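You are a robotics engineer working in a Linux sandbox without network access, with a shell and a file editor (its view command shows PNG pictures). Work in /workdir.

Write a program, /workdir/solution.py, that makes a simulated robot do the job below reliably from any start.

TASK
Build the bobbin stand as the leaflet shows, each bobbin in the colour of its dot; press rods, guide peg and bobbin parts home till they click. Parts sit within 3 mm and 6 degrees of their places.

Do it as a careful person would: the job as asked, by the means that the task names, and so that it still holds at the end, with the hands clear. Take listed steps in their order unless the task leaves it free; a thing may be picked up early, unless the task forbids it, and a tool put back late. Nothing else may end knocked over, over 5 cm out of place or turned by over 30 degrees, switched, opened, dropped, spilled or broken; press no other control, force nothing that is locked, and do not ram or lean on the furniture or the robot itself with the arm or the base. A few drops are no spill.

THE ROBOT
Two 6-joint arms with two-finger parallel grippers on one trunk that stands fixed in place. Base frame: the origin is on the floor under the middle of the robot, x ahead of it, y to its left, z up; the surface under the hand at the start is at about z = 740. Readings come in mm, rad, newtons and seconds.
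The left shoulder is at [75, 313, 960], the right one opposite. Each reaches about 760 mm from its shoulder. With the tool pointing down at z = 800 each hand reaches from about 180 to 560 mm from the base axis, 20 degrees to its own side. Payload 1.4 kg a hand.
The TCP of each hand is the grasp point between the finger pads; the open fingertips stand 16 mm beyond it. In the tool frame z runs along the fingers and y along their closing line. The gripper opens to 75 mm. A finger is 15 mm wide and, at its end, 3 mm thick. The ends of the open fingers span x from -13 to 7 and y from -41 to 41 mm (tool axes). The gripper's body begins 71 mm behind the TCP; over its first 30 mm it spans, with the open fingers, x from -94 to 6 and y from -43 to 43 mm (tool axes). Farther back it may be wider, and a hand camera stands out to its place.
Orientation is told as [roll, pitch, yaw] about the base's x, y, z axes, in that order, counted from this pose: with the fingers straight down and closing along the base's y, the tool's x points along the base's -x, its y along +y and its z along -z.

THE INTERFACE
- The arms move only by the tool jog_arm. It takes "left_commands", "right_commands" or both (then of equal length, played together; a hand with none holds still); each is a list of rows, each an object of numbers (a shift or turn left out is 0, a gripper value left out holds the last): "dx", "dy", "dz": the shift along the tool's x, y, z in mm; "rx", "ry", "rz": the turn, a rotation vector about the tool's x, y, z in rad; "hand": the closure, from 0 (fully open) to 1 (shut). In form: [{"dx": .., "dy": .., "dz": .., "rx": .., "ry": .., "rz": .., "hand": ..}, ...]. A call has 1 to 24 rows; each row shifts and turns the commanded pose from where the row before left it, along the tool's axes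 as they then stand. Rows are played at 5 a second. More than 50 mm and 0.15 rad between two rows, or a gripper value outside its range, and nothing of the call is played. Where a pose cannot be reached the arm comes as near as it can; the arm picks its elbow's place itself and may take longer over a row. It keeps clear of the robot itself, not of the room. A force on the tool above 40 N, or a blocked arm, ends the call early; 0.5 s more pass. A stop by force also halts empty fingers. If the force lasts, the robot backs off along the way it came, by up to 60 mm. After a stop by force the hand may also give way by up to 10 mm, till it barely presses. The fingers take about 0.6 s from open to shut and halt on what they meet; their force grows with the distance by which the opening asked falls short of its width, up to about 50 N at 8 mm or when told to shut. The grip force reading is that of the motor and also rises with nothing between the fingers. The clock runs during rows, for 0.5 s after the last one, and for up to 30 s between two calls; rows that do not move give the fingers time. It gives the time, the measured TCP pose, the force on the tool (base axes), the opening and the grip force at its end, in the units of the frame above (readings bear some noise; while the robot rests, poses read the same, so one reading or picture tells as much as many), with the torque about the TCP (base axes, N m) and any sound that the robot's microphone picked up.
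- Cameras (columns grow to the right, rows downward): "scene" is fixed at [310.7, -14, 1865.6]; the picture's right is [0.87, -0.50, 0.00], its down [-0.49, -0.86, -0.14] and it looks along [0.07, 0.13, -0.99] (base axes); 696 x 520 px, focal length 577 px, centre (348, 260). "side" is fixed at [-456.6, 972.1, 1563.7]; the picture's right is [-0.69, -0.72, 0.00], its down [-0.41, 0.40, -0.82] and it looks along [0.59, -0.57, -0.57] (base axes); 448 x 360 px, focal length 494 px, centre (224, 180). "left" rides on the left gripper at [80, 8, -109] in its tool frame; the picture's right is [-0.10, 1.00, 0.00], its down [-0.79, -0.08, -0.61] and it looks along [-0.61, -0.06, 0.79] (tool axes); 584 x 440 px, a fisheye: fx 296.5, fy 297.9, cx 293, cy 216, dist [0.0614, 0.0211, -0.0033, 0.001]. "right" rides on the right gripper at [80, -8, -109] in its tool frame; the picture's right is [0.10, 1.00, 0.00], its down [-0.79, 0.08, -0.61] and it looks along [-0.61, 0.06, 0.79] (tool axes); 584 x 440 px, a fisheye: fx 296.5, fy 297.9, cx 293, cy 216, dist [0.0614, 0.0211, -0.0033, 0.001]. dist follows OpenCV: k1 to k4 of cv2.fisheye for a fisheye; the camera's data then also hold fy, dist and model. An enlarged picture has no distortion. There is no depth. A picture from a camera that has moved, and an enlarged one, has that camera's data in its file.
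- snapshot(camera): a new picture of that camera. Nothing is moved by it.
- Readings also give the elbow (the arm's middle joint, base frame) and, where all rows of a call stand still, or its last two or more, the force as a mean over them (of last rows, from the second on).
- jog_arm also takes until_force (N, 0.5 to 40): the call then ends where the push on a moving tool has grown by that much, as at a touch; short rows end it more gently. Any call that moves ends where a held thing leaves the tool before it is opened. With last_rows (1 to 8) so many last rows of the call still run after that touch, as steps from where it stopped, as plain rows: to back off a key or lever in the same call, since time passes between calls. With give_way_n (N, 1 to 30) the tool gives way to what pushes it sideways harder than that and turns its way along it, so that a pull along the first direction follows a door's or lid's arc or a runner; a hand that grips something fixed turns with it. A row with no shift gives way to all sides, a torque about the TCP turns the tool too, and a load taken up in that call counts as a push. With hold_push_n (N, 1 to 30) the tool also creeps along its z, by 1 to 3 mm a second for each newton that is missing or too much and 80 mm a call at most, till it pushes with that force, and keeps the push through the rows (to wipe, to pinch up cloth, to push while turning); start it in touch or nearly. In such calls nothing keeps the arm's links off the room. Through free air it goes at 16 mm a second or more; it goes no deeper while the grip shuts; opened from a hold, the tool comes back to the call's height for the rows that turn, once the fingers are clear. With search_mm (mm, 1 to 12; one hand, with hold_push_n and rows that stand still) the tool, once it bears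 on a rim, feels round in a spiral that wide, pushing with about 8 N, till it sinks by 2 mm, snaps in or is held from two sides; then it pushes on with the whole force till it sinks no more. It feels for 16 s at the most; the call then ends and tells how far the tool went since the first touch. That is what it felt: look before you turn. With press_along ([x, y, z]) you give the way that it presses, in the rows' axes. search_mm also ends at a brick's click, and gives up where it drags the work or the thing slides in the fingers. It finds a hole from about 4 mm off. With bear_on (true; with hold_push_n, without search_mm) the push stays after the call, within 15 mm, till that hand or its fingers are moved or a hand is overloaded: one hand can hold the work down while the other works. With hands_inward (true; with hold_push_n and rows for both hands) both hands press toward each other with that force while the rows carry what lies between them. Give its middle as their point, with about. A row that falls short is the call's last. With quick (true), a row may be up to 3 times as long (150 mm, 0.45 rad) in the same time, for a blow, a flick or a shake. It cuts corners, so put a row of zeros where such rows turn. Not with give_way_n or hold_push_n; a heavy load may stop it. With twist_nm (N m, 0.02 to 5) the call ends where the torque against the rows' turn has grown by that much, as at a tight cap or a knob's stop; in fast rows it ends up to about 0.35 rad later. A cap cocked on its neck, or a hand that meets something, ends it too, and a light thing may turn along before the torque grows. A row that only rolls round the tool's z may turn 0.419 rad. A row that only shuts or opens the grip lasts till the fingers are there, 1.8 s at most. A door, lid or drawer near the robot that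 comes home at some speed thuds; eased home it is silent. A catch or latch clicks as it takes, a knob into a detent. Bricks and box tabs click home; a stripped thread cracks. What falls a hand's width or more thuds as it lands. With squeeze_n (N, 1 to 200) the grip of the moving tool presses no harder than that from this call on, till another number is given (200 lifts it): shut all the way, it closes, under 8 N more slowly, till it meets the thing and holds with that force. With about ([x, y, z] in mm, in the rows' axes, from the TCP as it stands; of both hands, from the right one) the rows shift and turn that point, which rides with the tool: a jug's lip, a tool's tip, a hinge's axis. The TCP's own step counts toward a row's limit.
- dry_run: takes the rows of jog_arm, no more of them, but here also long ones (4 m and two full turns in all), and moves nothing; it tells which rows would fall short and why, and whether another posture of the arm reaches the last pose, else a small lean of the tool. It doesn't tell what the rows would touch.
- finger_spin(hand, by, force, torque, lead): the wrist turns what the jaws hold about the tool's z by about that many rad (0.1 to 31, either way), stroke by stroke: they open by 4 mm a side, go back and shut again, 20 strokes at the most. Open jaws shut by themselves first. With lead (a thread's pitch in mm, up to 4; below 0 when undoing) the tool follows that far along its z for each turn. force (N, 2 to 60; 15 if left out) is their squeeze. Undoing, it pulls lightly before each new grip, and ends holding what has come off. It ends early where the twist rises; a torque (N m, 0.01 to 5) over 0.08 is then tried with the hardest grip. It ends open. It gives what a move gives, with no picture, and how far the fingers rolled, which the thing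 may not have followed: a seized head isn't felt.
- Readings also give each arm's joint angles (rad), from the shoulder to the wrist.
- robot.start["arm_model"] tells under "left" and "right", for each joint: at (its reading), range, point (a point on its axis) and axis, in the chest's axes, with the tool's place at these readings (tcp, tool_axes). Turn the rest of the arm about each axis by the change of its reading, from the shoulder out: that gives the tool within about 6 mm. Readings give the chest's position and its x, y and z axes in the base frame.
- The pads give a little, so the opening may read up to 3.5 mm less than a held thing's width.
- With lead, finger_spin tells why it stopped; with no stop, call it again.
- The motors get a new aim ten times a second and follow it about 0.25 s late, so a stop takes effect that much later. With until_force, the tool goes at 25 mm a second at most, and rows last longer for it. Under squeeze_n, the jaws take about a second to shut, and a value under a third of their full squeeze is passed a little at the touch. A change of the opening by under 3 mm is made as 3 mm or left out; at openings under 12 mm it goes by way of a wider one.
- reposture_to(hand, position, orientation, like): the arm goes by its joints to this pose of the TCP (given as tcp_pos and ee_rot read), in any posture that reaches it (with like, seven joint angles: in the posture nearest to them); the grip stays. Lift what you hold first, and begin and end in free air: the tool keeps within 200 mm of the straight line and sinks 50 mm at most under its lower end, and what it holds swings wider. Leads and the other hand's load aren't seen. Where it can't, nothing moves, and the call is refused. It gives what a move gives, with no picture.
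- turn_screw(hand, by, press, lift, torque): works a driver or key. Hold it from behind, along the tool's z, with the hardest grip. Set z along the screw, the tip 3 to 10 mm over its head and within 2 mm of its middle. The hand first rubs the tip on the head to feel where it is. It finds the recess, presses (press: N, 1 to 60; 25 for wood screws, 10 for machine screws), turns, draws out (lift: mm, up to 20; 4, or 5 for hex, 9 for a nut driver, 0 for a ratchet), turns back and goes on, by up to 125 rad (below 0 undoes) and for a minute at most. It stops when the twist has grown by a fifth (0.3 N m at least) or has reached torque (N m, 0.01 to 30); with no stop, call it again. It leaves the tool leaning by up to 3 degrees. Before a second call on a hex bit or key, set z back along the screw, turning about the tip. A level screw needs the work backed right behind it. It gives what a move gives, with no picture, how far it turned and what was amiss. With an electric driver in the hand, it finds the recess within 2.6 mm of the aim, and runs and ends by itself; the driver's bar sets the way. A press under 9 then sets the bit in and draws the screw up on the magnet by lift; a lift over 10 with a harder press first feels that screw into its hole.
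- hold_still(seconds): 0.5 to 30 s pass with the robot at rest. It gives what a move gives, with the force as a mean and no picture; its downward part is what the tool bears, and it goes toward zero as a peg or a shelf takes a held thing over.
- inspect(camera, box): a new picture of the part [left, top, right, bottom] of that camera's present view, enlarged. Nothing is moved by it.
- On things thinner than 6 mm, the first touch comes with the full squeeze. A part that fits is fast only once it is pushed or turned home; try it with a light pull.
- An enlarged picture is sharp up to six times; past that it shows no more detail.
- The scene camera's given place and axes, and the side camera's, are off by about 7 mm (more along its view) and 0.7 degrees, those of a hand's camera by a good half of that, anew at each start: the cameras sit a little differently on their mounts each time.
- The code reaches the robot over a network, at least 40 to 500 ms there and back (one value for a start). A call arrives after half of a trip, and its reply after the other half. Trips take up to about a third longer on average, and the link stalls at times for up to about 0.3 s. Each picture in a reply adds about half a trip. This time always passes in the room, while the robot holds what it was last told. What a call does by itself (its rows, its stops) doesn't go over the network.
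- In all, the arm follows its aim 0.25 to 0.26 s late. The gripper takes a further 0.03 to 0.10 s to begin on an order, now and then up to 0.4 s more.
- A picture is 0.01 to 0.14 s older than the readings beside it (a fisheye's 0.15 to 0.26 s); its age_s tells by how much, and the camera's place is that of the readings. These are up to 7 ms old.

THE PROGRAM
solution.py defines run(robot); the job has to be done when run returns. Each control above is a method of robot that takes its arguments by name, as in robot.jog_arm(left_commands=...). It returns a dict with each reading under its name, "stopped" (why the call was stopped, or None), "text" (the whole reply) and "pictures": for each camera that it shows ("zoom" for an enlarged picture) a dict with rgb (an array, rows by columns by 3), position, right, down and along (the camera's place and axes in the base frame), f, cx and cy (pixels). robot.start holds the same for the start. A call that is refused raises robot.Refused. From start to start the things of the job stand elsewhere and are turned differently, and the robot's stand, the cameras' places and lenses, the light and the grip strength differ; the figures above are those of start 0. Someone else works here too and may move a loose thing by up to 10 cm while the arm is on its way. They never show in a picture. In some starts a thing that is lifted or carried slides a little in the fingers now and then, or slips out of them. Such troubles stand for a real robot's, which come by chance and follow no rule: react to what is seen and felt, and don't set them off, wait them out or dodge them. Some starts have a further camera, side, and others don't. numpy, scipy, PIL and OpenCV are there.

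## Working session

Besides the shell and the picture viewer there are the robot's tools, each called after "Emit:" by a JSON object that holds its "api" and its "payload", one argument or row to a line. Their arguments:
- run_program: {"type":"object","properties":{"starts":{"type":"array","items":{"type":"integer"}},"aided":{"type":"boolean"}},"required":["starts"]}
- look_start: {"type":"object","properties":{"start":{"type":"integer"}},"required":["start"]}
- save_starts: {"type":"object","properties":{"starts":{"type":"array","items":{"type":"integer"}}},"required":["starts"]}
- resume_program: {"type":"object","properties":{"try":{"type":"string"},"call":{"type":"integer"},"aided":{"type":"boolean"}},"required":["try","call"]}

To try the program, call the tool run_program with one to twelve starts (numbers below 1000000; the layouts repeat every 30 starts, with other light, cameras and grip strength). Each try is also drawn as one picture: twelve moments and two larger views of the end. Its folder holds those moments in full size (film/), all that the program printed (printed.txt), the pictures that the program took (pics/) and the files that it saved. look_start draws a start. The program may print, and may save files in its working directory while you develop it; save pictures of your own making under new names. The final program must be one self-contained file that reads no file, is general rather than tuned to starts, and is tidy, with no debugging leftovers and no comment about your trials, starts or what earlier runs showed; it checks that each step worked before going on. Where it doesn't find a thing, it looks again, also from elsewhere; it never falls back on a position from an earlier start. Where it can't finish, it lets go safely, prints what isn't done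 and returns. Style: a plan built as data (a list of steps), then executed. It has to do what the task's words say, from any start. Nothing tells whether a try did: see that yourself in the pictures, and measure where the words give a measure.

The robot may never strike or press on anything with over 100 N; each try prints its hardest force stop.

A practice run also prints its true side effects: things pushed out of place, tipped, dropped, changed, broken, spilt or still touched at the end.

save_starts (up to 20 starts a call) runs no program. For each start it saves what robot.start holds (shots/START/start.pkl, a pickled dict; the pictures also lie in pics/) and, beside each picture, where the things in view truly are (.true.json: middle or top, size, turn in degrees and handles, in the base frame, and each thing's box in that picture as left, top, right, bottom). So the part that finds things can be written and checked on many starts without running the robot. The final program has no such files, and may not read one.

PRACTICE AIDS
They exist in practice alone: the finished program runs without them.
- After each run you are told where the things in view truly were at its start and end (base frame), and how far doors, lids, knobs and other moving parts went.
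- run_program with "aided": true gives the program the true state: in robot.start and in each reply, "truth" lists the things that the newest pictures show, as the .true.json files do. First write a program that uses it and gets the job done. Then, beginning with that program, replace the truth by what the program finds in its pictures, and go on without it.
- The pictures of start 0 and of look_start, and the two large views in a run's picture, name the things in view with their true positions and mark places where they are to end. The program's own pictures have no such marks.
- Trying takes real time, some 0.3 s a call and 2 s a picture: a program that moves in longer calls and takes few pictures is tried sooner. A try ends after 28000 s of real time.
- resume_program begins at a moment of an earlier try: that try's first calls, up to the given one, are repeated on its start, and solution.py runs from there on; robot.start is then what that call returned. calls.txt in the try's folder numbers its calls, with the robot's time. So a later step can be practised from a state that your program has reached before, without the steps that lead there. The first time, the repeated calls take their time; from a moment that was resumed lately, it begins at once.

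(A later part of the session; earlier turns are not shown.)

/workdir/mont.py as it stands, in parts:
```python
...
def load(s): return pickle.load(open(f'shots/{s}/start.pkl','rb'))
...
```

View /workdir/pics/m_0.png

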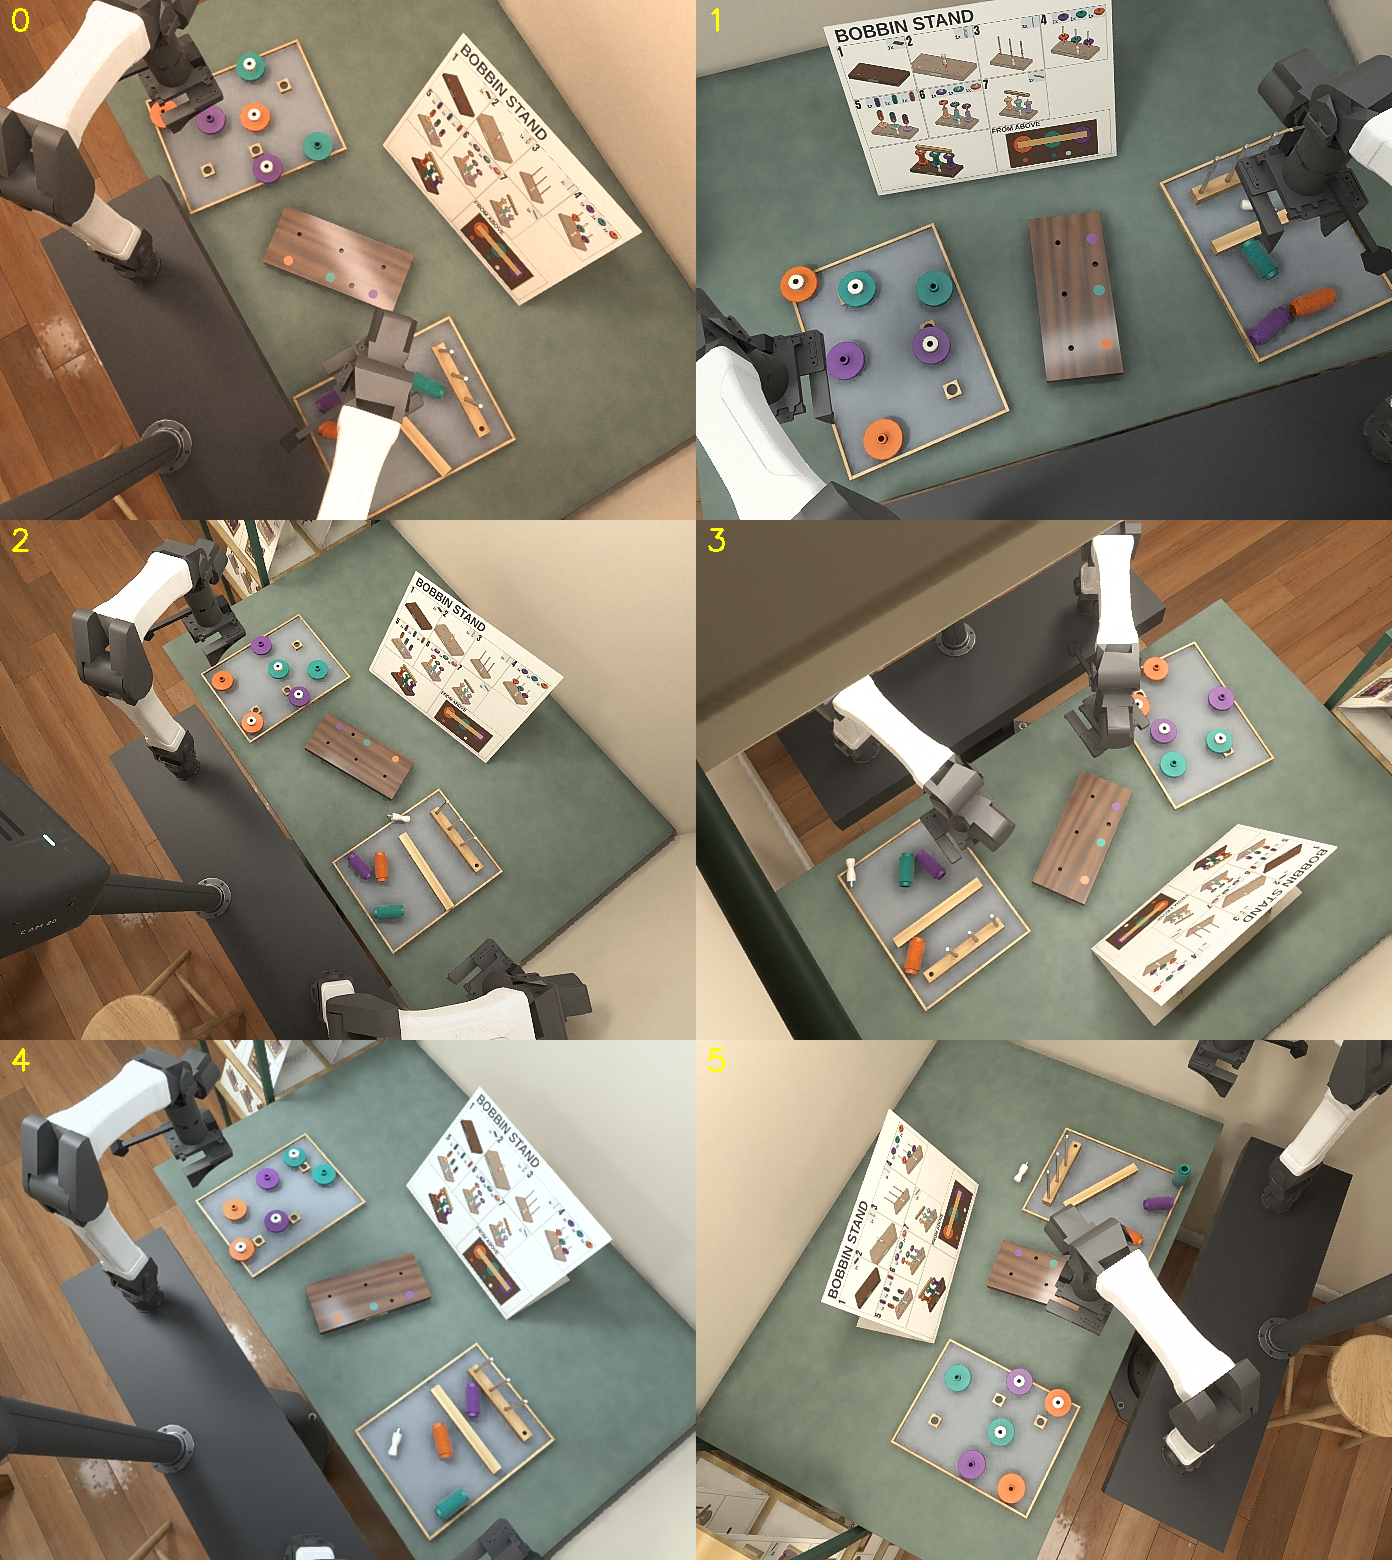

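View /workdir/pics/m_6.png

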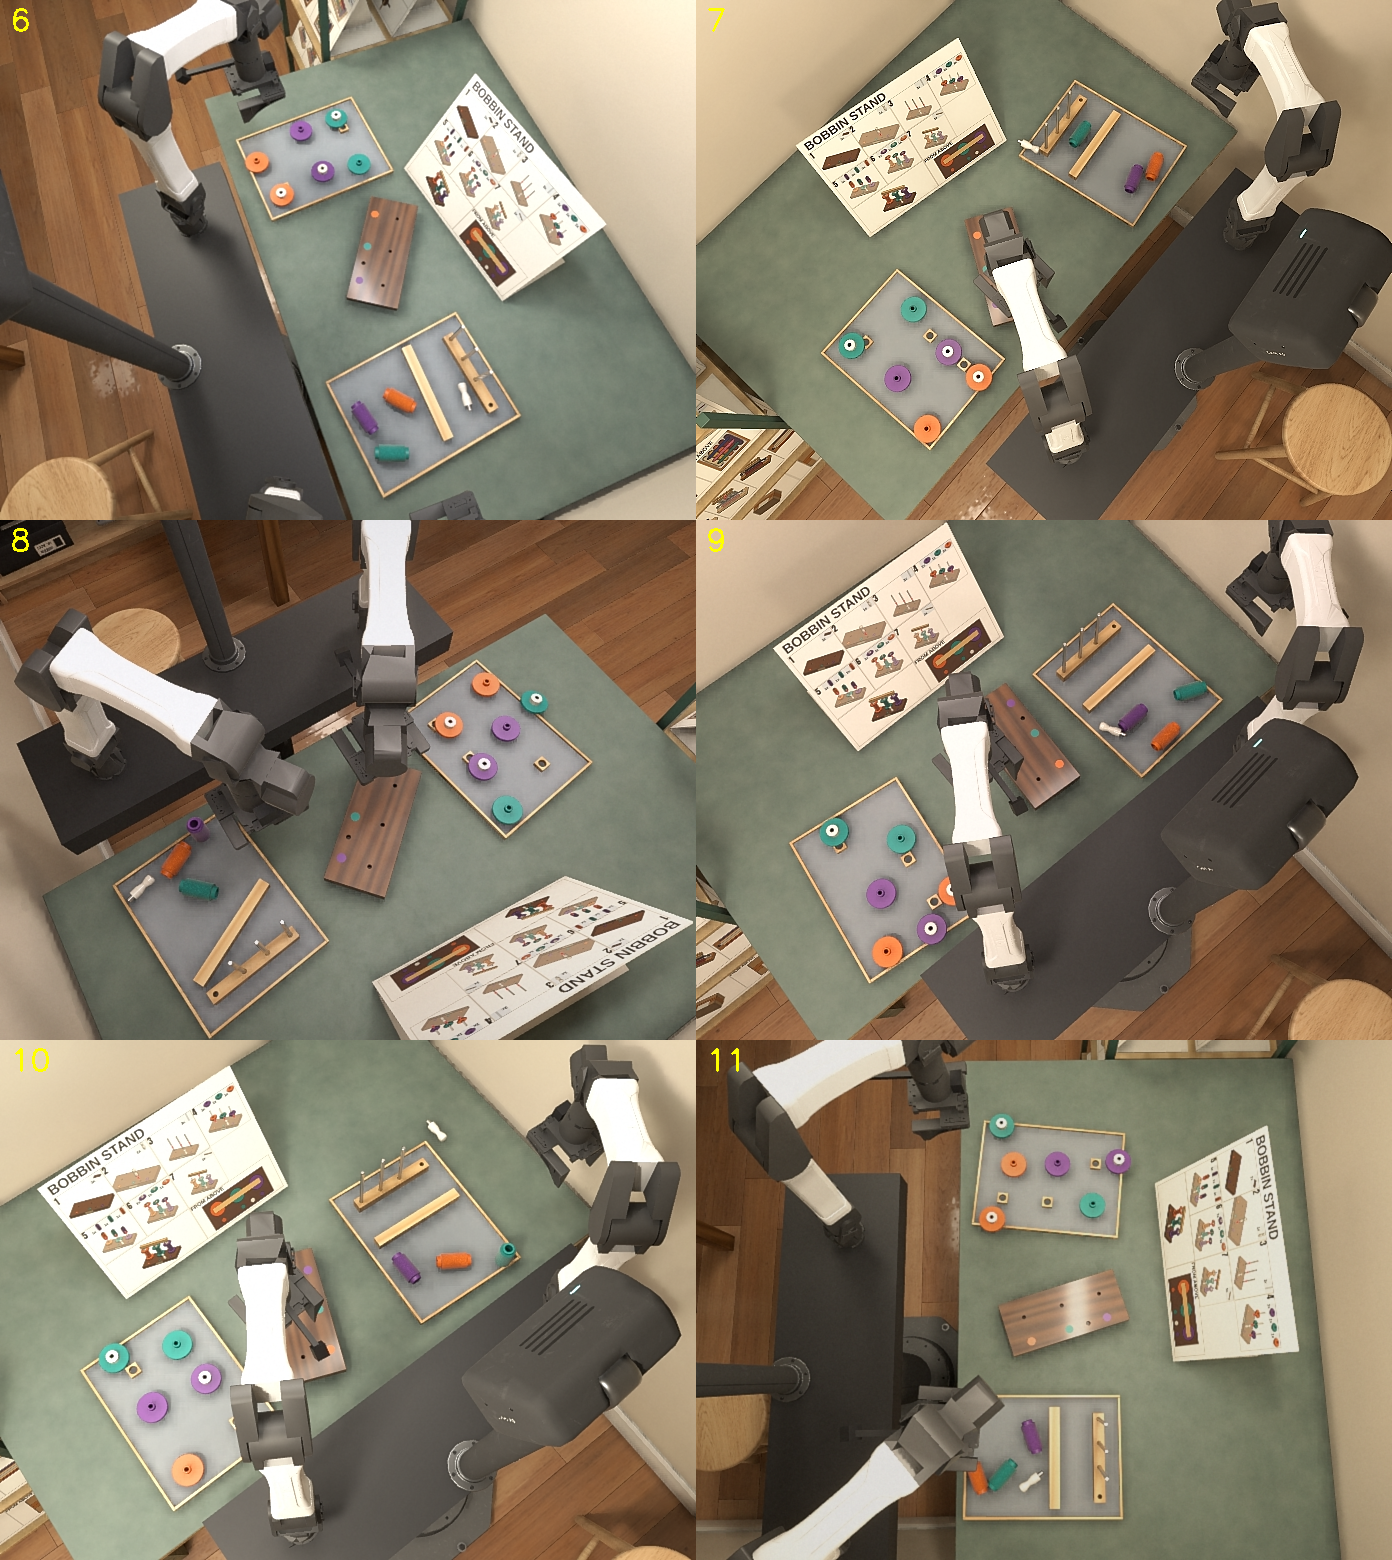

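View /workdir/pics/m_12.png

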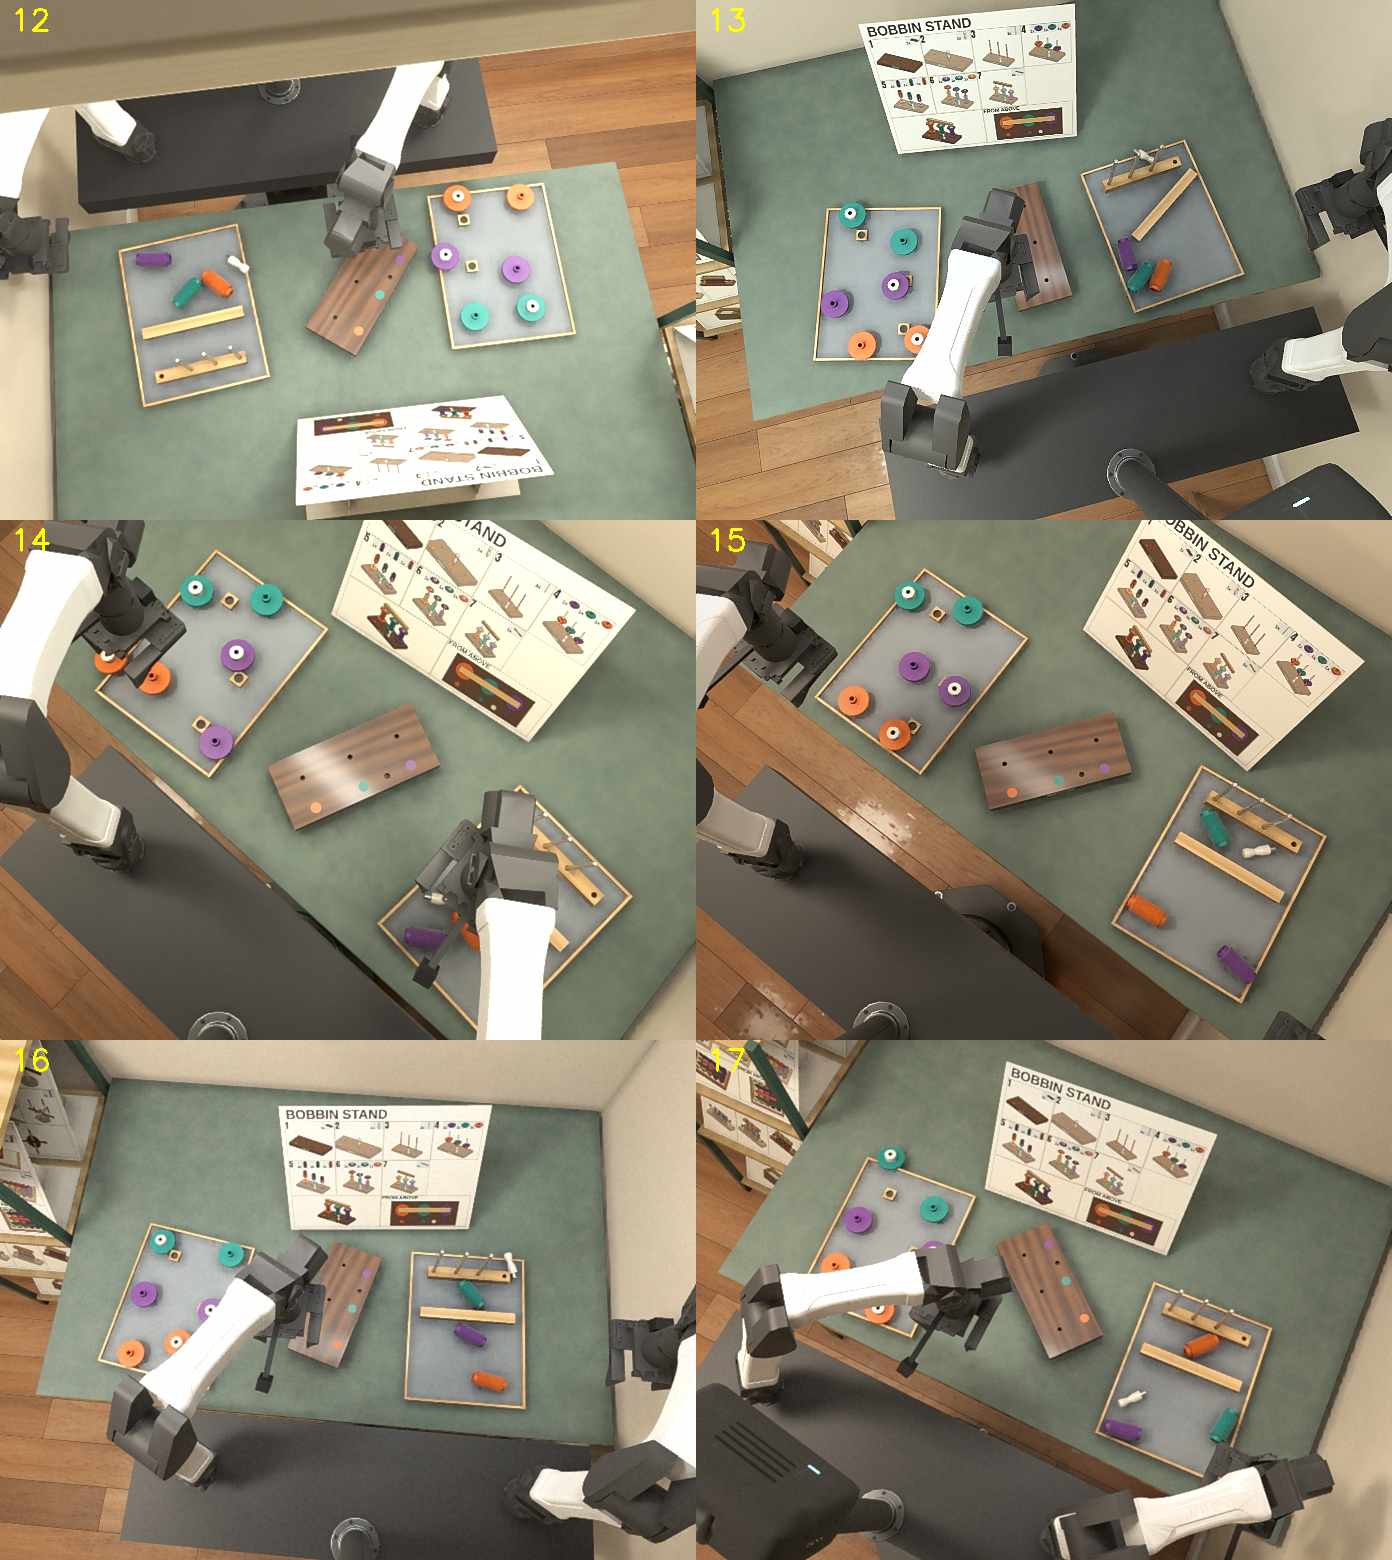

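```bash
cd /workdir; cat > lst.py <<'EOF'
import json, pickle, numpy as np, collections
A=collections.defaultdict(list)
for s in range(20):
    d=pickle.load(open(f'shots/{s}/start.pkl','rb'))
    T={}
    for c in d['pictures']:
        for t in json.load(open(f'shots/{s}/pics/000_{c}.true.json'))['things']:
            T[(t['name'],tuple(t['centre']))]=t
    for k,t in T.items():
        n=t['name']
        for c in('orange ','teal ','purple '): n=n.replace(c,'')
        A[n].append((s,t))
for n,L in A.items():
    print(n, L[0][1]['size'], set(k for s,t in L for k in t))
    C=np.array([t['centre'] for s,t in L]); print('  range',C.min(0),C.max(0))
    if 'rod' in n or 'whorl' in n: 
        print('  tilts',set(t['tilt'] for s,t in L)); continue
    print('  ',' | '.join(f"{s}:{int(t['centre'][0])},{int(t['centre'][1])},{int(t['centre'][2])} y{int(t['yaw'])} t{t['tilt']}" for s,t in L))
EOF
python3 lst.py
```

```text
bobbin stand plank [270.0, 120.0, 30.0] {'box', 'centre', 'name', 'size', 'tilt', 'yaw', 'foot_top_z'}
  range [314. -75. 755.] [530. 146. 755.]
   0:374,146,755 y-52 t0 | 1:396,42,755 y-10 t0 | 2:440,106,755 y113 t0 | 3:463,-22,755 y120 t0 | 4:472,69,755 y-16 t0 | 5:457,60,755 y7 t0 | 6:455,113,755 y-125 t0 | 7:437,82,755 y147 t0 | 8:403,78,755 y-50 t0 | 9:423,-10,755 y-3 t0 | 10:392,65,755 y-22 t0 | 11:512,140,755 y17 t0 | 12:388,120,755 y142 t0 | 13:446,77,755 y-178 t0 | 14:407,135,755 y-24 t0 | 15:481,59,755 y-38 t0 | 16:430,83,755 y-17 t0 | 17:488,-75,755 y50 t0 | 18:314,-2,755 y-67 t0 | 19:530,104,755 y-73 t0
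bobbin whorl [60.0, 60.0, 28.0] {'box', 'centre', 'name', 'size', 'tilt', 'yaw', 'foot_top_z'}
  range [218. 226. 760.] [626. 581. 760.]
  tilts {0}
beech top rail [210.0, 22.0, 20.0] {'box', 'centre', 'name', 'size', 'tilt', 'yaw', 'foot_top_z'}
  range [ 327. -403.  756.] [ 525. -172.  756.]
   0:327,-198,756 y-79 t0 | 1:423,-306,756 y-82 t0 | 2:397,-233,756 y86 t0 | 3:417,-362,756 y-89 t0 | 4:461,-299,756 y-90 t0 | 5:442,-217,756 y-124 t0 | 6:414,-222,756 y-89 t0 | 7:473,-306,756 y-83 t0 | 8:435,-254,756 y-63 t0 | 9:404,-280,756 y-86 t0 | 10:419,-263,756 y-93 t0 | 11:486,-172,756 y-91 t0 | 12:417,-239,756 y-84 t0 | 13:463,-243,756 y124 t0 | 14:417,-215,756 y-95 t0 | 15:514,-310,756 y-84 t0 | 16:427,-212,756 y-90 t0 | 17:467,-403,756 y-87 t0 | 18:345,-342,756 y-86 t0 | 19:525,-245,756 y-106 t0
white guide peg [18.0, 18.0, 60.0] {'box', 'centre', 'name', 'size', 'tilt', 'yaw', 'foot_top_z'}
  range [ 238. -467.  749.] [644. -88. 762.]
   0:246,-190,755 y-118 t90 | 1:456,-302,755 y153 t90 | 2:423,-88,761 y-111 t103 | 3:238,-467,758 y-27 t80 | 4:324,-236,755 y-53 t90 | 5:644,-178,749 y177 t90 | 6:489,-264,755 y172 t90 | 7:597,-193,762 y167 t93 | 8:270,-367,755 y17 t90 | 9:321,-188,755 y-62 t90 | 10:565,-437,749 y90 t90 | 11:437,-221,755 y126 t90 | 12:301,-138,758 y-42 t79 | 13:586,-233,760 y-128 t102 | 14:334,-122,755 y-151 t90 | 15:573,-340,755 y47 t90 | 16:553,-310,758 y-161 t79 | 17:359,-323,755 y-130 t90 | 18:306,-346,755 y2 t90 | 19:368,-276,755 y76 t90
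steel bobbin rod [8.0, 8.0, 148.0] {'box', 'centre', 'name', 'size', 'tilt', 'yaw', 'foot_top_z'}
  range [ 434. -417.  820.] [639. -93. 820.]
  tilts {0}
bobbin core [33.0, 33.0, 70.0] {'box', 'centre', 'name', 'size', 'tilt', 'yaw', 'foot_top_z'}
  range [ 183. -506.  762.] [557. -80. 781.]
   0:209,-136,763 y-130 t90 | 0:395,-145,763 y-146 t90 | 0:235,-80,763 y-91 t90 | 1:277,-320,763 y5 t90 | 1:368,-266,763 y106 t90 | 1:260,-239,762 y23 t90 | 2:313,-162,763 y-31 t90 | 2:263,-258,763 y-121 t90 | 2:270,-130,763 y5 t90 | 3:462,-448,763 y-135 t90 | 3:303,-369,763 y54 t90 | 3:324,-321,763 y-78 t90 | 4:405,-291,763 y-24 t90 | 4:342,-399,763 y88 t90 | 4:512,-264,762 y-40 t90 | 5:329,-124,763 y-96 t90 | 5:272,-316,781 y25 t0 | 5:295,-234,763 y-59 t90 | 6:351,-218,763 y-139 t90 | 6:294,-309,763 y67 t90 | 6:268,-223,763 y14 t90 | 7:321,-355,763 y21 t90 | 7:519,-302,763 y-172 t90 | 7:340,-295,763 y-161 t90 | 8:258,-284,763 y-151 t90 | 8:333,-272,763 y-44 t90 | 8:234,-220,781 y112 t0 | 9:235,-264,763 y5 t90 | 9:279,-378,763 y-22 t90 | 9:313,-239,762 y-177 t90 | 10:295,-260,763 y-33 t90 | 10:236,-347,781 y-45 t0 | 10:341,-171,763 y-90 t90 | 11:320,-209,762 y20 t90 | 11:375,-207,762 y-42 t90 | 11:438,-128,763 y18 t90 | 12:342,-182,763 y-45 t90 | 12:353,-246,763 y43 t90 | 12:271,-311,763 y-7 t90 | 13:309,-186,762 y50 t90 | 13:315,-142,762 y-142 t90 | 13:372,-127,763 y-92 t90 | 14:327,-186,763 y168 t90 | 14:361,-262,763 y156 t90 | 14:270,-143,763 y33 t90 | 15:363,-236,763 y5 t90 | 15:557,-251,763 y153 t90 | 15:381,-413,762 y-7 t90 | 16:284,-262,763 y-11 t90 | 16:476,-220,762 y-46 t90 | 16:381,-219,763 y155 t90 | 17:517,-405,762 y49 t90 | 17:386,-506,763 y82 t90 | 17:292,-330,763 y12 t90 | 18:380,-346,762 y168 t90 | 18:183,-377,763 y-8 t90 | 18:420,-439,763 y82 t89 | 19:379,-149,763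 y-14 t90 | 19:445,-285,763 y-28 t90 | 19:482,-133,763 y41 t90
bobbin end [60.0, 60.0, 30.0] {'box', 'centre', 'name', 'size', 'tilt', 'yaw', 'foot_top_z'}
  range [220. 177. 756.] [647. 590. 762.]
   0:374,483,761 y-168 t0 | 0:417,582,761 y-177 t0 | 0:343,375,761 y-180 t0 | 1:537,468,761 y154 t0 | 1:502,378,761 y-83 t4 | 1:379,282,761 y-173 t3 | 2:259,353,761 y-67 t2 | 2:407,450,761 y-32 t0 | 2:406,344,761 y-78 t2 | 3:290,262,761 y80 t3 | 3:466,358,761 y-14 t3 | 3:373,272,762 y-99 t0 | 4:289,331,761 y-167 t0 | 4:536,478,761 y-85 t2 | 4:399,348,761 y-79 t0 | 5:316,310,761 y94 t0 | 5:403,420,761 y145 t0 | 5:414,305,761 y-47 t0 | 6:276,348,761 y-9 t4 | 6:487,515,761 y137 t2 | 6:396,374,762 y-87 t0 | 7:304,313,761 y169 t0 | 7:574,452,761 y-15 t3 | 7:395,317,761 y-146 t0 | 8:302,335,761 y15 t3 | 8:355,528,756 y160 t9 | 8:419,335,761 y122 t2 | 9:266,293,761 y88 t0 | 9:522,410,761 y-115 t2 | 9:233,373,761 y82 t0 | 10:247,273,761 y77 t0 | 10:544,413,761 y98 t0 | 10:397,290,762 y-90 t0 | 11:351,360,761 y-57 t0 | 11:373,590,761 y-23 t0 | 11:647,498,761 y-179 t0 | 12:220,351,761 y70 t0 | 12:481,460,762 y-91 t0 | 12:347,302,761 y-2 t0 | 13:302,352,761 y-78 t2 | 13:610,443,761 y-59 t0 | 13:428,378,761 y26 t4 | 14:271,588,756 y0 t9 | 14:463,560,761 y33 t0 | 14:422,421,761 y-123 t2 | 15:344,327,761 y-180 t2 | 15:582,487,761 y-6 t0 | 15:480,291,761 y-107 t3 | 16:309,421,761 y-75 t3 | 16:544,499,761 y94 t2 | 16:387,359,761 y69 t3 | 17:298,219,761 y-175 t2 | 17:612,370,756 y36 t9 | 17:453,177,761 y-92 t2 | 18:258,223,761 y57 t2 | 18:438,418,761 y55 t2 | 18:347,268,762 y-87 t0 | 19:341,346,761 y154 t2 | 19:579,513,761 y-20 t2 | 19:464,377,762 y-92 t0
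bobbin end tray [260.0, 340.0, 17.0] {'box', 'centre', 'name', 'size', 'tilt', 'yaw', 'foot_top_z'}
  range [348. 340. 748.] [485. 483. 748.]
   0:348,483,748 y-97 t0 | 1:399,340,748 y-83 t0 | 2:390,442,748 y-89 t0 | 4:438,394,748 y-88 t0 | 6:393,434,748 y-87 t0 | 7:453,378,748 y-88 t0 | 9:385,385,748 y-96 t0 | 10:397,350,748 y-90 t0 | 11:485,462,748 y-96 t0 | 14:388,452,748 y-85 t0 | 15:482,375,748 y-89 t0 | 19:466,437,748 y-92 t0
bobbin core tray [260.0, 340.0, 30.0] {'box', 'centre', 'name', 'size', 'tilt', 'yaw', 'foot_top_z'}
  range [ 320. -404.  755.] [ 442. -210.  755.]
   3:392,-362,755 y-89 t0 | 5:427,-210,755 y-90 t0 | 8:389,-262,755 y-84 t0 | 12:393,-241,755 y-84 t0 | 13:426,-224,755 y-85 t0 | 16:402,-212,755 y-90 t0 | 17:442,-404,755 y-87 t0 | 18:320,-343,755 y-86 t0
```

```bash
cd /workdir
cat > solution.py <<'EOF'
import time, numpy as np
def show(r,tag):
    print(tag, r['time'], r['right_tcp_pos'], r['right_ee_rot'], r['right_ft_force'], r['right_joint angles'], r['stopped'], list(r.get('pictures',{})), round(time.time()-T0,1))
def run(robot):
    global T0
    T0=time.time()
    print(type(robot), [m for m in dir(robot) if not m.startswith('_')])
    show(robot.start,'start')
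    r=robot.jog_arm(right_commands=[{"dz":0}]*2); show(r,'still'); print(r['text']); print(type(r), type(r['pictures']))
    r=robot.jog_arm(right_commands=[{"dz":0}]*2); show(r,'still')
    for k in ('dx','dy','dz'):
        for d in (1,1,1,1,1,1,-1,-1,-1,-1,-1,-1,-1,-1,2,20,-20):
            r=robot.jog_arm(right_commands=[{k:d},{}]); show(r,f'{k} {d}')
    r=robot.dry_run(right_commands=[{"dz":50},{"ry":1.0}]); print(r)
    r=robot.hold_still(seconds=1); print(r['text'])
    r=robot.snapshot(camera='right'); print(r['text'], list(r))
    r=robot.inspect(camera='right',box=[150,0,330,130]); print(r['text'], {k:v for k,v in r['pictures']['zoom'].items() if k!='rgb'}, r['pictures']['zoom']['rgb'].shape)
    print(time.time()-T0)
EOF
```

```text
(no output)
```

Emit:
{"api": "run_program", "payload": {
  "starts": [0]
}}

```text
start 0: the program ran to its end; ended at 55 s after 57 calls; force stops 0; side effects: none; picture: runs/003_start0/film.png
truly, at the start (base frame, mm): bobbin stand plank middle [374.0, 146.0, 755.0], turned -52.0 degrees; orange bobbin whorl middle [218.0, 581.0, 760.0], turned -97.0 degrees; teal bobbin whorl middle [452.0, 365.0, 760.0], turned 131.0 degrees; purple bobbin whorl middle [293.0, 523.0, 760.0], turned 179.0 degrees; beech top rail middle [327.0, -198.0, 756.0], turned -79.0 degrees; white guide peg middle [246.0, -190.0, 755.0], turned -118.0 degrees; steel bobbin rod middle [452.0, -105.0, 820.0], turned -93.0 degrees; orange bobbin core middle [209.0, -136.0, 763.0], turned -130.0 degrees; orange bobbin end middle [374.0, 483.0, 761.0], turned -168.0 degrees; steel bobbin rod middle [450.0, -155.0, 820.0], turned -93.0 degrees; teal bobbin core middle [395.0, -145.0, 763.0], turned -146.0 degrees; teal bobbin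 end middle [417.0, 582.0, 761.0], turned -177.0 degrees; steel bobbin rod middle [447.0, -205.0, 820.0], turned -93.0 degrees; purple bobbin core middle [235.0, -80.0, 763.0], turned -91.0 degrees; purple bobbin end middle [343.0, 375.0, 761.0], turned -180.0 degrees; bobbin end tray middle [348.0, 483.0, 748.0], turned -97.0 degrees
truly, at the end (base frame, mm): bobbin stand plank middle [374.0, 146.0, 755.0], turned -52.0 degrees; orange bobbin whorl middle [218.0, 581.0, 760.0], turned -97.0 degrees; teal bobbin whorl middle [452.0, 365.0, 760.0], turned 131.0 degrees; purple bobbin whorl middle [293.0, 523.0, 760.0], turned 179.0 degrees; beech top rail middle [327.0, -198.0, 756.0], turned -79.0 degrees; white guide peg middle [246.0, -190.0, 755.0], turned -118.0 degrees; steel bobbin rod middle [452.0, -105.0, 820.0], turned -93.0 degrees; orange bobbin core middle [209.0, -136.0, 763.0], turned -130.0 degrees; orange bobbin end middle [374.0, 483.0, 761.0], turned -168.0 degrees; steel bobbin rod middle [450.0, -155.0, 820.0], turned -93.0 degrees; teal bobbin core middle [395.0, -145.0, 763.0], turned -146.0 degrees; teal bobbin end middle [417.0, 582.0, 761.0], turned -177.0 degrees; steel bobbin rod middle [447.0, -205.0, 820.0], turned -93.0 degrees; purple bobbin core middle [235.0, -80.0, 763.0], turned -91.0 degrees; purple bobbin end middle [343.0, 375.0, 761.0], turned -180.0 degrees; bobbin end tray middle [348.0, 483.0, 748.0], turned -97.0 degrees
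.587, 1.299, 1.571, 0.747] None [] 33.8
dz -1 47.9 [264.2, -68.8, 967.3] [0.0, 0.002, 0.002] [0.6, -0.4, -1.1] [0.749, 0.258, 0.0, 1.581, 1.302, 1.571, 0.747] None [] 34.6
dz -1 48.8 [264.1, -68.7, 968.5] [0.0, 0.002, 0.004] [-0.4, -0.4, -0.8] [0.75, 0.258, 0.0, 1.578, 1.306, 1.571, 0.747] None [] 35.3
dz -1 50.0 [264.3, -68.7, 969.5] [0.0, 0.002, 0.004] [-0.7, 0.2, 0.1] [0.75, 0.258, 0.0, 1.574, 1.311, 1.571, 0.747] None [] 36.0
dz 2 51.0 [264.5, -68.4, 969.3] [0.0, 0.0, 0.003] [1.0, 0.9, 0.1] [0.75, 0.258, 0.0, 1.574, 1.307, 1.571, 0.747] None [] 36.6
dz 20 52.0 [264.4, -68.9, 950.1] [0.002, -0.002, 0.002] [0.7, -0.5, 0.1] [0.75, 0.26, 0.0, 1.649, 1.23, 1.571, 0.747] None [] 37.5
dz -20 53.0 [263.5, -69.1, 967.1] [-0.002, 0.004, 0.004] [0.5, 1.1, 0.2] [0.75, 0.258, 0.0, 1.583, 1.304, 1.571, 0.747] None [] 38.2
{'stopped': None, 'text': 'right hand would fall short: row 2 (row 2: joint 4 at its end (1 is at the shoulder); short by 2.0 mm and 0.471 rad; no clear posture reaches the last pose from here; it does with the tool turned by [0.209, -0.367, -0.314] rad about the base axes)', 'right hand would fall short': 'row 2 (row 2: joint 4 at its end (1 is at the shoulder); short by 2.0 mm and 0.471 rad; no clear posture reaches the last pose from here; it does with the tool turned by [0.209, -0.367, -0.314] rad about the base axes)', 'pictures': {}}
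time: 54.7
left_tcp_pos: [235.8, 489.6, 968.6]
left_ee_rot: [0.012, 0.0, -0.002]
left_ft_force: [0.0, -0.5, 0.0]
left_mean force: [0.03, 0.21, -0.05]
left_wrist_torque: [0.01, 0.04, -0.01]
left_grip_width: 75.0
left_finger_force: 0.1
left_joint angles: [-0.707, 0.063, 0.0, 1.806, 1.265, 1.58, -0.709]
left_elbow: [87.9, 323.9, 1223.0]
right_tcp_pos: [263.5, -69.0, 967.2]
right_ee_rot: [-0.002, 0.004, 0.004]
right_ft_force: [-0.5, 0.2, -0.6]
right_mean force: [-0.24, -0.05, -0.21]
right_wrist_torque: [-0.01, 0.04, -0.01]
right_grip_width: 75.0
right_finger_force: 0.2
right_joint angles: [0.75, 0.258, 0.0, 1.583, 1.304, 1.571, 0.747]
right_elbow: [123.9, -240.0, 1214.9]
chest position: [0.1, 0.1, 960.2]
chest axes: [[1.0, 0.0, 0.0], [0.0, 1.0, 0.0], [0.0, 0.0, 1.0]]
taken ['stopped', 'text', 'taken', 'pictures']
2.63 times; it has an f, cx and cy of its own {'position': array([ 184.4,  -78. , 1076.5]), 'right': array([-0.1017,  0.9948, -0.0023]), 'down': array([0.7878, 0.0819, 0.6105]), 'along': array([ 0.6076,  0.0603, -0.792 ]), 'f': 779.5, 'cx': 470.3, 'cy': 761.1, 'age_s': 0.216} (584, 584, 3)
40.90158462524414
```

```bash
cd /workdir; cut -c1-170 runs/003_start0/printed.txt | head -85; cat runs/003_start0/pics/*zoom.json; ls runs/003_start0/pics
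```

```text
<class '__main__.Robot'> ['Refused', 'start']
start 0.0 [264.2, -69.0, 969.2] [0.002, 0.0, 0.002] [-0.2, -0.4, -0.9] [0.749, 0.255, 0.0, 1.581, 1.306, 1.569, 0.747] None ['scene', 'right', 'left', 'side'] 0.0
still 1.0 [264.1, -69.1, 969.2] [0.002, 0.0, 0.002] [-0.5, -0.8, 0.0] [0.749, 0.255, 0.0, 1.581, 1.306, 1.569, 0.747] None [] 0.8
time: 1.0
left_tcp_pos: [236.0, 489.6, 968.7]
left_ee_rot: [0.012, 0.0, -0.002]
left_ft_force: [0.4, -0.9, -0.1]
left_mean force: [0.0, -0.23, 0.12]
left_wrist_torque: [-0.01, -0.01, 0.01]
left_grip_width: 75.0
left_finger_force: 0.1
left_joint angles: [-0.705, 0.063, 0.0, 1.806, 1.265, 1.58, -0.709]
left_elbow: [87.9, 323.9, 1223.0]
right_tcp_pos: [264.1, -69.1, 969.2]
right_ee_rot: [0.002, 0.0, 0.002]
right_ft_force: [-0.5, -0.8, 0.0]
right_mean force: [0.23, 0.16, -0.3]
right_wrist_torque: [-0.03, -0.02, -0.01]
right_grip_width: 75.0
right_finger_force: 0.1
right_joint angles: [0.749, 0.255, 0.0, 1.581, 1.306, 1.569, 0.747]
right_elbow: [123.1, -241.1, 1214.9]
right joints allow a turn about the tool's z of: [1.222, -2.967]
chest position: [0.1, 0.1, 960.2]
chest axes: [[1.0, 0.0, 0.0], [0.0, 1.0, 0.0], [0.0, 0.0, 1.0]]
<class 'dict'> <class 'dict'>
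still 2.0 [264.1, -69.1, 969.2] [0.002, 0.0, 0.002] [0.1, -0.5, 0.2] [0.749, 0.255, 0.0, 1.581, 1.306, 1.569, 0.747] None [] 1.5
dx 1 3.0 [263.3, -69.6, 968.4] [0.0, 0.002, 0.003] [0.6, 0.4, -0.1] [0.75, 0.255, 0.0, 1.583, 1.306, 1.569, 0.747] None [] 2.2
dx 1 4.0 [263.0, -69.3, 968.4] [0.0, 0.002, 0.003] [-0.6, 0.6, -0.3] [0.75, 0.255, 0.0, 1.583, 1.306, 1.569, 0.749] None [] 2.9
dx 1 5.0 [261.9, -69.2, 968.8] [0.0, 0.002, 0.003] [0.2, 0.5, -0.1] [0.754, 0.251, 0.0, 1.588, 1.306, 1.569, 0.75] None [] 3.6
dx 1 6.0 [260.3, -69.5, 967.9] [-0.002, 0.004, 0.004] [0.8, 0.3, -0.2] [0.756, 0.248, 0.0, 1.595, 1.302, 1.569, 0.752] None [] 4.3
dx 1 7.0 [260.1, -69.5, 968.0] [-0.002, 0.004, 0.004] [-0.1, 0.0, -0.1] [0.756, 0.246, 0.0, 1.595, 1.302, 1.569, 0.752] None [] 5.1
dx 1 8.0 [258.8, -69.6, 968.4] [-0.002, 0.002, 0.004] [1.0, -0.3, 0.3] [0.759, 0.243, 0.0, 1.6, 1.302, 1.569, 0.756] None [] 5.8
dx -1 9.0 [259.0, -69.9, 968.4] [-0.002, 0.004, 0.002] [0.3, 0.3, -0.4] [0.757, 0.243, 0.0, 1.6, 1.302, 1.569, 0.756] None [] 6.5
dx -1 9.9 [259.1, -69.9, 968.3] [-0.002, 0.004, 0.002] [-0.8, -0.8, -0.4] [0.757, 0.243, 0.0, 1.6, 1.302, 1.569, 0.756] None [] 7.2
dx -1 10.9 [260.4, -69.2, 969.0] [0.002, 0.0, 0.002] [-0.9, -1.4, 0.2] [0.756, 0.244, 0.0, 1.593, 1.302, 1.569, 0.756] None [] 7.9
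dx -1 11.9 [261.1, -69.1, 969.3] [0.002, -0.002, 0.0] [-0.4, 0.0, -0.1] [0.756, 0.244, 0.0, 1.592, 1.302, 1.569, 0.754] None [] 8.6
dx -1 12.9 [262.1, -68.7, 969.9] [0.003, -0.002, 0.002] [-0.8, -0.6, -0.2] [0.754, 0.248, 0.0, 1.587, 1.304, 1.569, 0.752] None [] 9.4
dx -1 13.9 [263.5, -68.9, 969.1] [0.002, -0.002, 0.002] [-0.5, -0.2, -1.0] [0.75, 0.253, 0.0, 1.583, 1.304, 1.569, 0.75] None [] 10.0
dx -1 14.9 [264.7, -68.8, 969.3] [0.002, -0.002, 0.002] [-0.8, -0.6, 0.1] [0.749, 0.255, 0.0, 1.58, 1.304, 1.571, 0.747] None [] 10.6
dx -1 15.9 [265.2, -68.3, 969.4] [0.002, -0.002, 0.002] [-0.2, -0.6, -0.3] [0.749, 0.258, 0.0, 1.576, 1.306, 1.571, 0.747] None [] 11.3
dx 2 16.9 [264.5, -68.2, 968.9] [0.002, 0.0, 0.003] [-0.1, 0.3, 0.4] [0.75, 0.258, 0.0, 1.576, 1.306, 1.569, 0.747] None [] 11.9
dx 20 17.9 [244.6, -69.6, 968.7] [-0.002, 0.003, 0.002] [0.7, 0.7, 0.0] [0.789, 0.206, 0.0, 1.644, 1.297, 1.569, 0.787] None [] 12.7
dx -20 18.9 [263.0, -69.7, 969.0] [0.003, -0.002, 0.002] [-0.4, -0.3, -0.1] [0.75, 0.248, 0.0, 1.588, 1.302, 1.569, 0.749] None [] 13.4
dy 1 19.9 [263.4, -68.5, 969.7] [0.002, -0.002, 0.003] [0.4, -0.8, 0.4] [0.752, 0.253, 0.0, 1.58, 1.306, 1.569, 0.749] None [] 14.1
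dy 1 20.9 [263.7, -68.0, 969.5] [0.002, -0.002, 0.003] [-0.2, 0.8, 0.3] [0.752, 0.257, 0.0, 1.576, 1.306, 1.569, 0.749] None [] 14.8
dy 1 21.9 [264.1, -66.7, 969.7] [0.002, -0.002, 0.003] [-0.8, -0.8, 0.1] [0.756, 0.26, 0.0, 1.573, 1.307, 1.569, 0.752] None [] 15.6
dy 1 22.9 [264.1, -66.7, 969.7] [0.002, -0.002, 0.003] [-1.0, -0.6, -0.6] [0.756, 0.26, 0.0, 1.571, 1.307, 1.569, 0.752] None [] 16.3
dy 1 23.9 [264.3, -65.5, 969.8] [0.003, -0.002, 0.003] [-1.1, -0.8, -0.4] [0.757, 0.264, 0.0, 1.566, 1.309, 1.569, 0.754] None [] 17.1
dy 1 24.9 [264.2, -64.1, 969.3] [0.002, -0.002, 0.003] [0.0, -0.2, 0.2] [0.759, 0.267, 0.0, 1.562, 1.309, 1.569, 0.756] None [] 17.9
dy -1 25.9 [264.5, -64.4, 969.3] [0.002, -0.002, 0.002] [-0.3, 0.2, 0.4] [0.757, 0.267, 0.0, 1.562, 1.309, 1.569, 0.756] None [] 18.6
dy -1 26.9 [265.1, -64.8, 969.4] [0.002, -0.002, 0.002] [0.4, 0.2, 0.2] [0.756, 0.267, 0.0, 1.564, 1.309, 1.569, 0.756] None [] 19.2
dy -1 27.9 [265.0, -64.8, 969.4] [0.002, -0.002, 0.002] [0.2, 0.4, 0.6] [0.756, 0.267, 0.0, 1.564, 1.309, 1.569, 0.756] None [] 19.9
dy -1 28.9 [264.5, -66.2, 968.2] [0.0, 0.002, 0.0] [-0.5, 0.2, -0.2] [0.754, 0.265, 0.0, 1.569, 1.307, 1.569, 0.754] None [] 20.7
dy -1 29.9 [263.9, -67.1, 968.3] [0.0, 0.002, 0.004] [0.3, 0.1, 0.7] [0.754, 0.262, 0.0, 1.574, 1.306, 1.569, 0.752] None [] 21.5
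dy -1 30.9 [264.4, -67.9, 968.5] [0.0, 0.002, 0.002] [0.1, -0.1, 0.3] [0.75, 0.262, 0.0, 1.574, 1.307, 1.571, 0.749] None [] 22.2
dy -1 31.9 [264.1, -69.3, 968.5] [-0.002, 0.002, 0.002] [-0.4, 1.0, 0.1] [0.749, 0.257, 0.0, 1.58, 1.307, 1.571, 0.747] None [] 22.8
dy -1 32.9 [263.8, -70.1, 967.6] [-0.002, 0.003, 0.002] [1.2, 0.9, -0.3] [0.747, 0.257, 0.0, 1.585, 1.306, 1.571, 0.745] None [] 23.5
dy 2 33.9 [263.5, -69.8, 967.6] [-0.002, 0.003, 0.002] [0.6, -0.7, -0.2] [0.749, 0.257, 0.0, 1.585, 1.306, 1.571, 0.747] None [] 24.3
dy 20 34.9 [263.9, -50.3, 969.4] [0.003, -0.002, 0.004] [-0.9, -0.5, -0.1] [0.789, 0.302, 0.0, 1.517, 1.318, 1.569, 0.785] None [] 25.1
dy -20 35.9 [263.5, -68.3, 968.6] [-0.002, 0.004, 0.002] [-0.3, 0.7, 0.6] [0.752, 0.26, 0.0, 1.576, 1.309, 1.569, 0.75] None [] 25.9
dz 1 36.9 [263.9, -68.5, 968.0] [-0.002, 0.004, 0.002] [-0.1, 0.3, 0.7] [0.75, 0.26, 0.0, 1.578, 1.307, 1.571, 0.75] None [] 26.6
dz 1 37.9 [263.8, -69.2, 966.9] [-0.002, 0.004, 0.002] [0.5, 1.2, 0.6] [0.749, 0.26, 0.0, 1.585, 1.302, 1.571, 0.749] None [] 27.3
dz 1 38.9 [264.7, -68.8, 965.8] [0.0, 0.002, 0.002] [0.6, 0.6, 0.9] [0.749, 0.26, 0.0, 1.588, 1.297, 1.571, 0.747] None [] 28.0
dz 1 39.9 [263.8, -69.1, 964.2] [-0.002, 0.002, 0.002] [0.9, 0.9, -0.2] [0.75, 0.258, 0.0, 1.595, 1.29, 1.571, 0.749] None [] 28.7
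dz 1 40.9 [264.1, -68.9, 964.0] [0.0, 0.002, 0.002] [-0.1, -0.2, 0.5] [0.749, 0.258, 0.0, 1.595, 1.288, 1.571, 0.747] None [] 29.4
dz 1 41.8 [263.9, -68.9, 962.5] [0.0, 0.002, 0.002] [0.0, -0.6, 1.6] [0.75, 0.258, 0.0, 1.602, 1.283, 1.571, 0.747] None [] 30.1
dz -1 42.8 [263.8, -69.0, 962.6] [-0.002, 0.002, 0.002] [0.6, 0.9, 0.1] [0.75, 0.258, 0.0, 1.6, 1.285, 1.571, 0.747] None [] 30.7
dz -1 43.9 [264.0, -68.9, 963.2] [-0.002, 0.004, 0.004] [-0.7, 0.2, 0.0] [0.75, 0.258, 0.0, 1.599, 1.286, 1.571, 0.747] None [] 31.4
dz -1 44.8 [263.6, -69.2, 964.0] [-0.002, 0.004, 0.004] [0.4, -0.2, -0.8] [0.75, 0.258, 0.0, 1.595, 1.29, 1.571, 0.747] None [] 32.1
dz -1 45.9 [263.6, -69.2, 964.1] [-0.002, 0.004, 0.004] [-0.3, 0.4, -0.2] [0.75, 0.258, 0.0, 1.595, 1.29, 1.571, 0.747] None [] 32.8
dz -1 46.8 [264.1, -69.1, 966.2] [0.0, 0.002, 0.004] [-0.5, 0.2, -0.3] [0.75, 0.258, 0.0, 1.587, 1.299, 1.571, 0.747] None [] 33.8
dz -1 47.9 [264.2, -68.8, 967.3] [0.0, 0.002, 0.002] [0.6, -0.4, -1.1] [0.749, 0.258, 0.0, 1.581, 1.302, 1.571, 0.747] None [] 34.6
dz -1 48.8 [264.1, -68.7, 968.5] [0.0, 0.002, 0.004] [-0.4, -0.4, -0.8] [0.75, 0.258, 0.0, 1.578, 1.306, 1.571, 0.747] None [] 35.3
dz -1 50.0 [264.3, -68.7, 969.5] [0.0, 0.002, 0.004] [-0.7, 0.2, 0.1] [0.75, 0.258, 0.0, 1.574, 1.311, 1.571, 0.747] None [] 36.0
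dz 2 51.0 [264.5, -68.4, 969.3] [0.0, 0.0, 0.003] [1.0, 0.9, 0.1] [0.75, 0.258, 0.0, 1.574, 1.307, 1.571, 0.747] None [] 36.6
dz 20 52.0 [264.4, -68.9, 950.1] [0.002, -0.002, 0.002] [0.7, -0.5, 0.1] [0.75, 0.26, 0.0, 1.649, 1.23, 1.571, 0.747] None [] 37.5
dz -20 53.0 [263.5, -69.1, 967.1] [-0.002, 0.004, 0.004] [0.5, 1.1, 0.2] [0.75, 0.258, 0.0, 1.583, 1.304, 1.571, 0.747] None [] 38.2
{'stopped': None, 'text': 'right hand would fall short: row 2 (row 2: joint 4 at its end (1 is at the shoulder); short by 2.0 mm and 0.471 rad; no clear posture reaches t
time: 54.7
left_tcp_pos: [235.8, 489.6, 968.6]
left_ee_rot: [0.012, 0.0, -0.002]
left_ft_force: [0.0, -0.5, 0.0]
left_mean force: [0.03, 0.21, -0.05]
left_wrist_torque: [0.01, 0.04, -0.01]
{"position": [184.4, -78.0, 1076.5], "right": [-0.1017, 0.9948, -0.0023], "down": [0.7878, 0.0819, 0.6105], "along": [0.6076, 0.0603, -0.792], "f": 779.5, "cx": 470.3, "cy": 761.1, "age_s": 0.216}000_left.json
000_left.png
000_right.json
000_right.png
000_scene.json
000_scene.png
000_side.json
000_side.png
065_right.json
065_right.png
066_zoom.json
066_zoom.png
```

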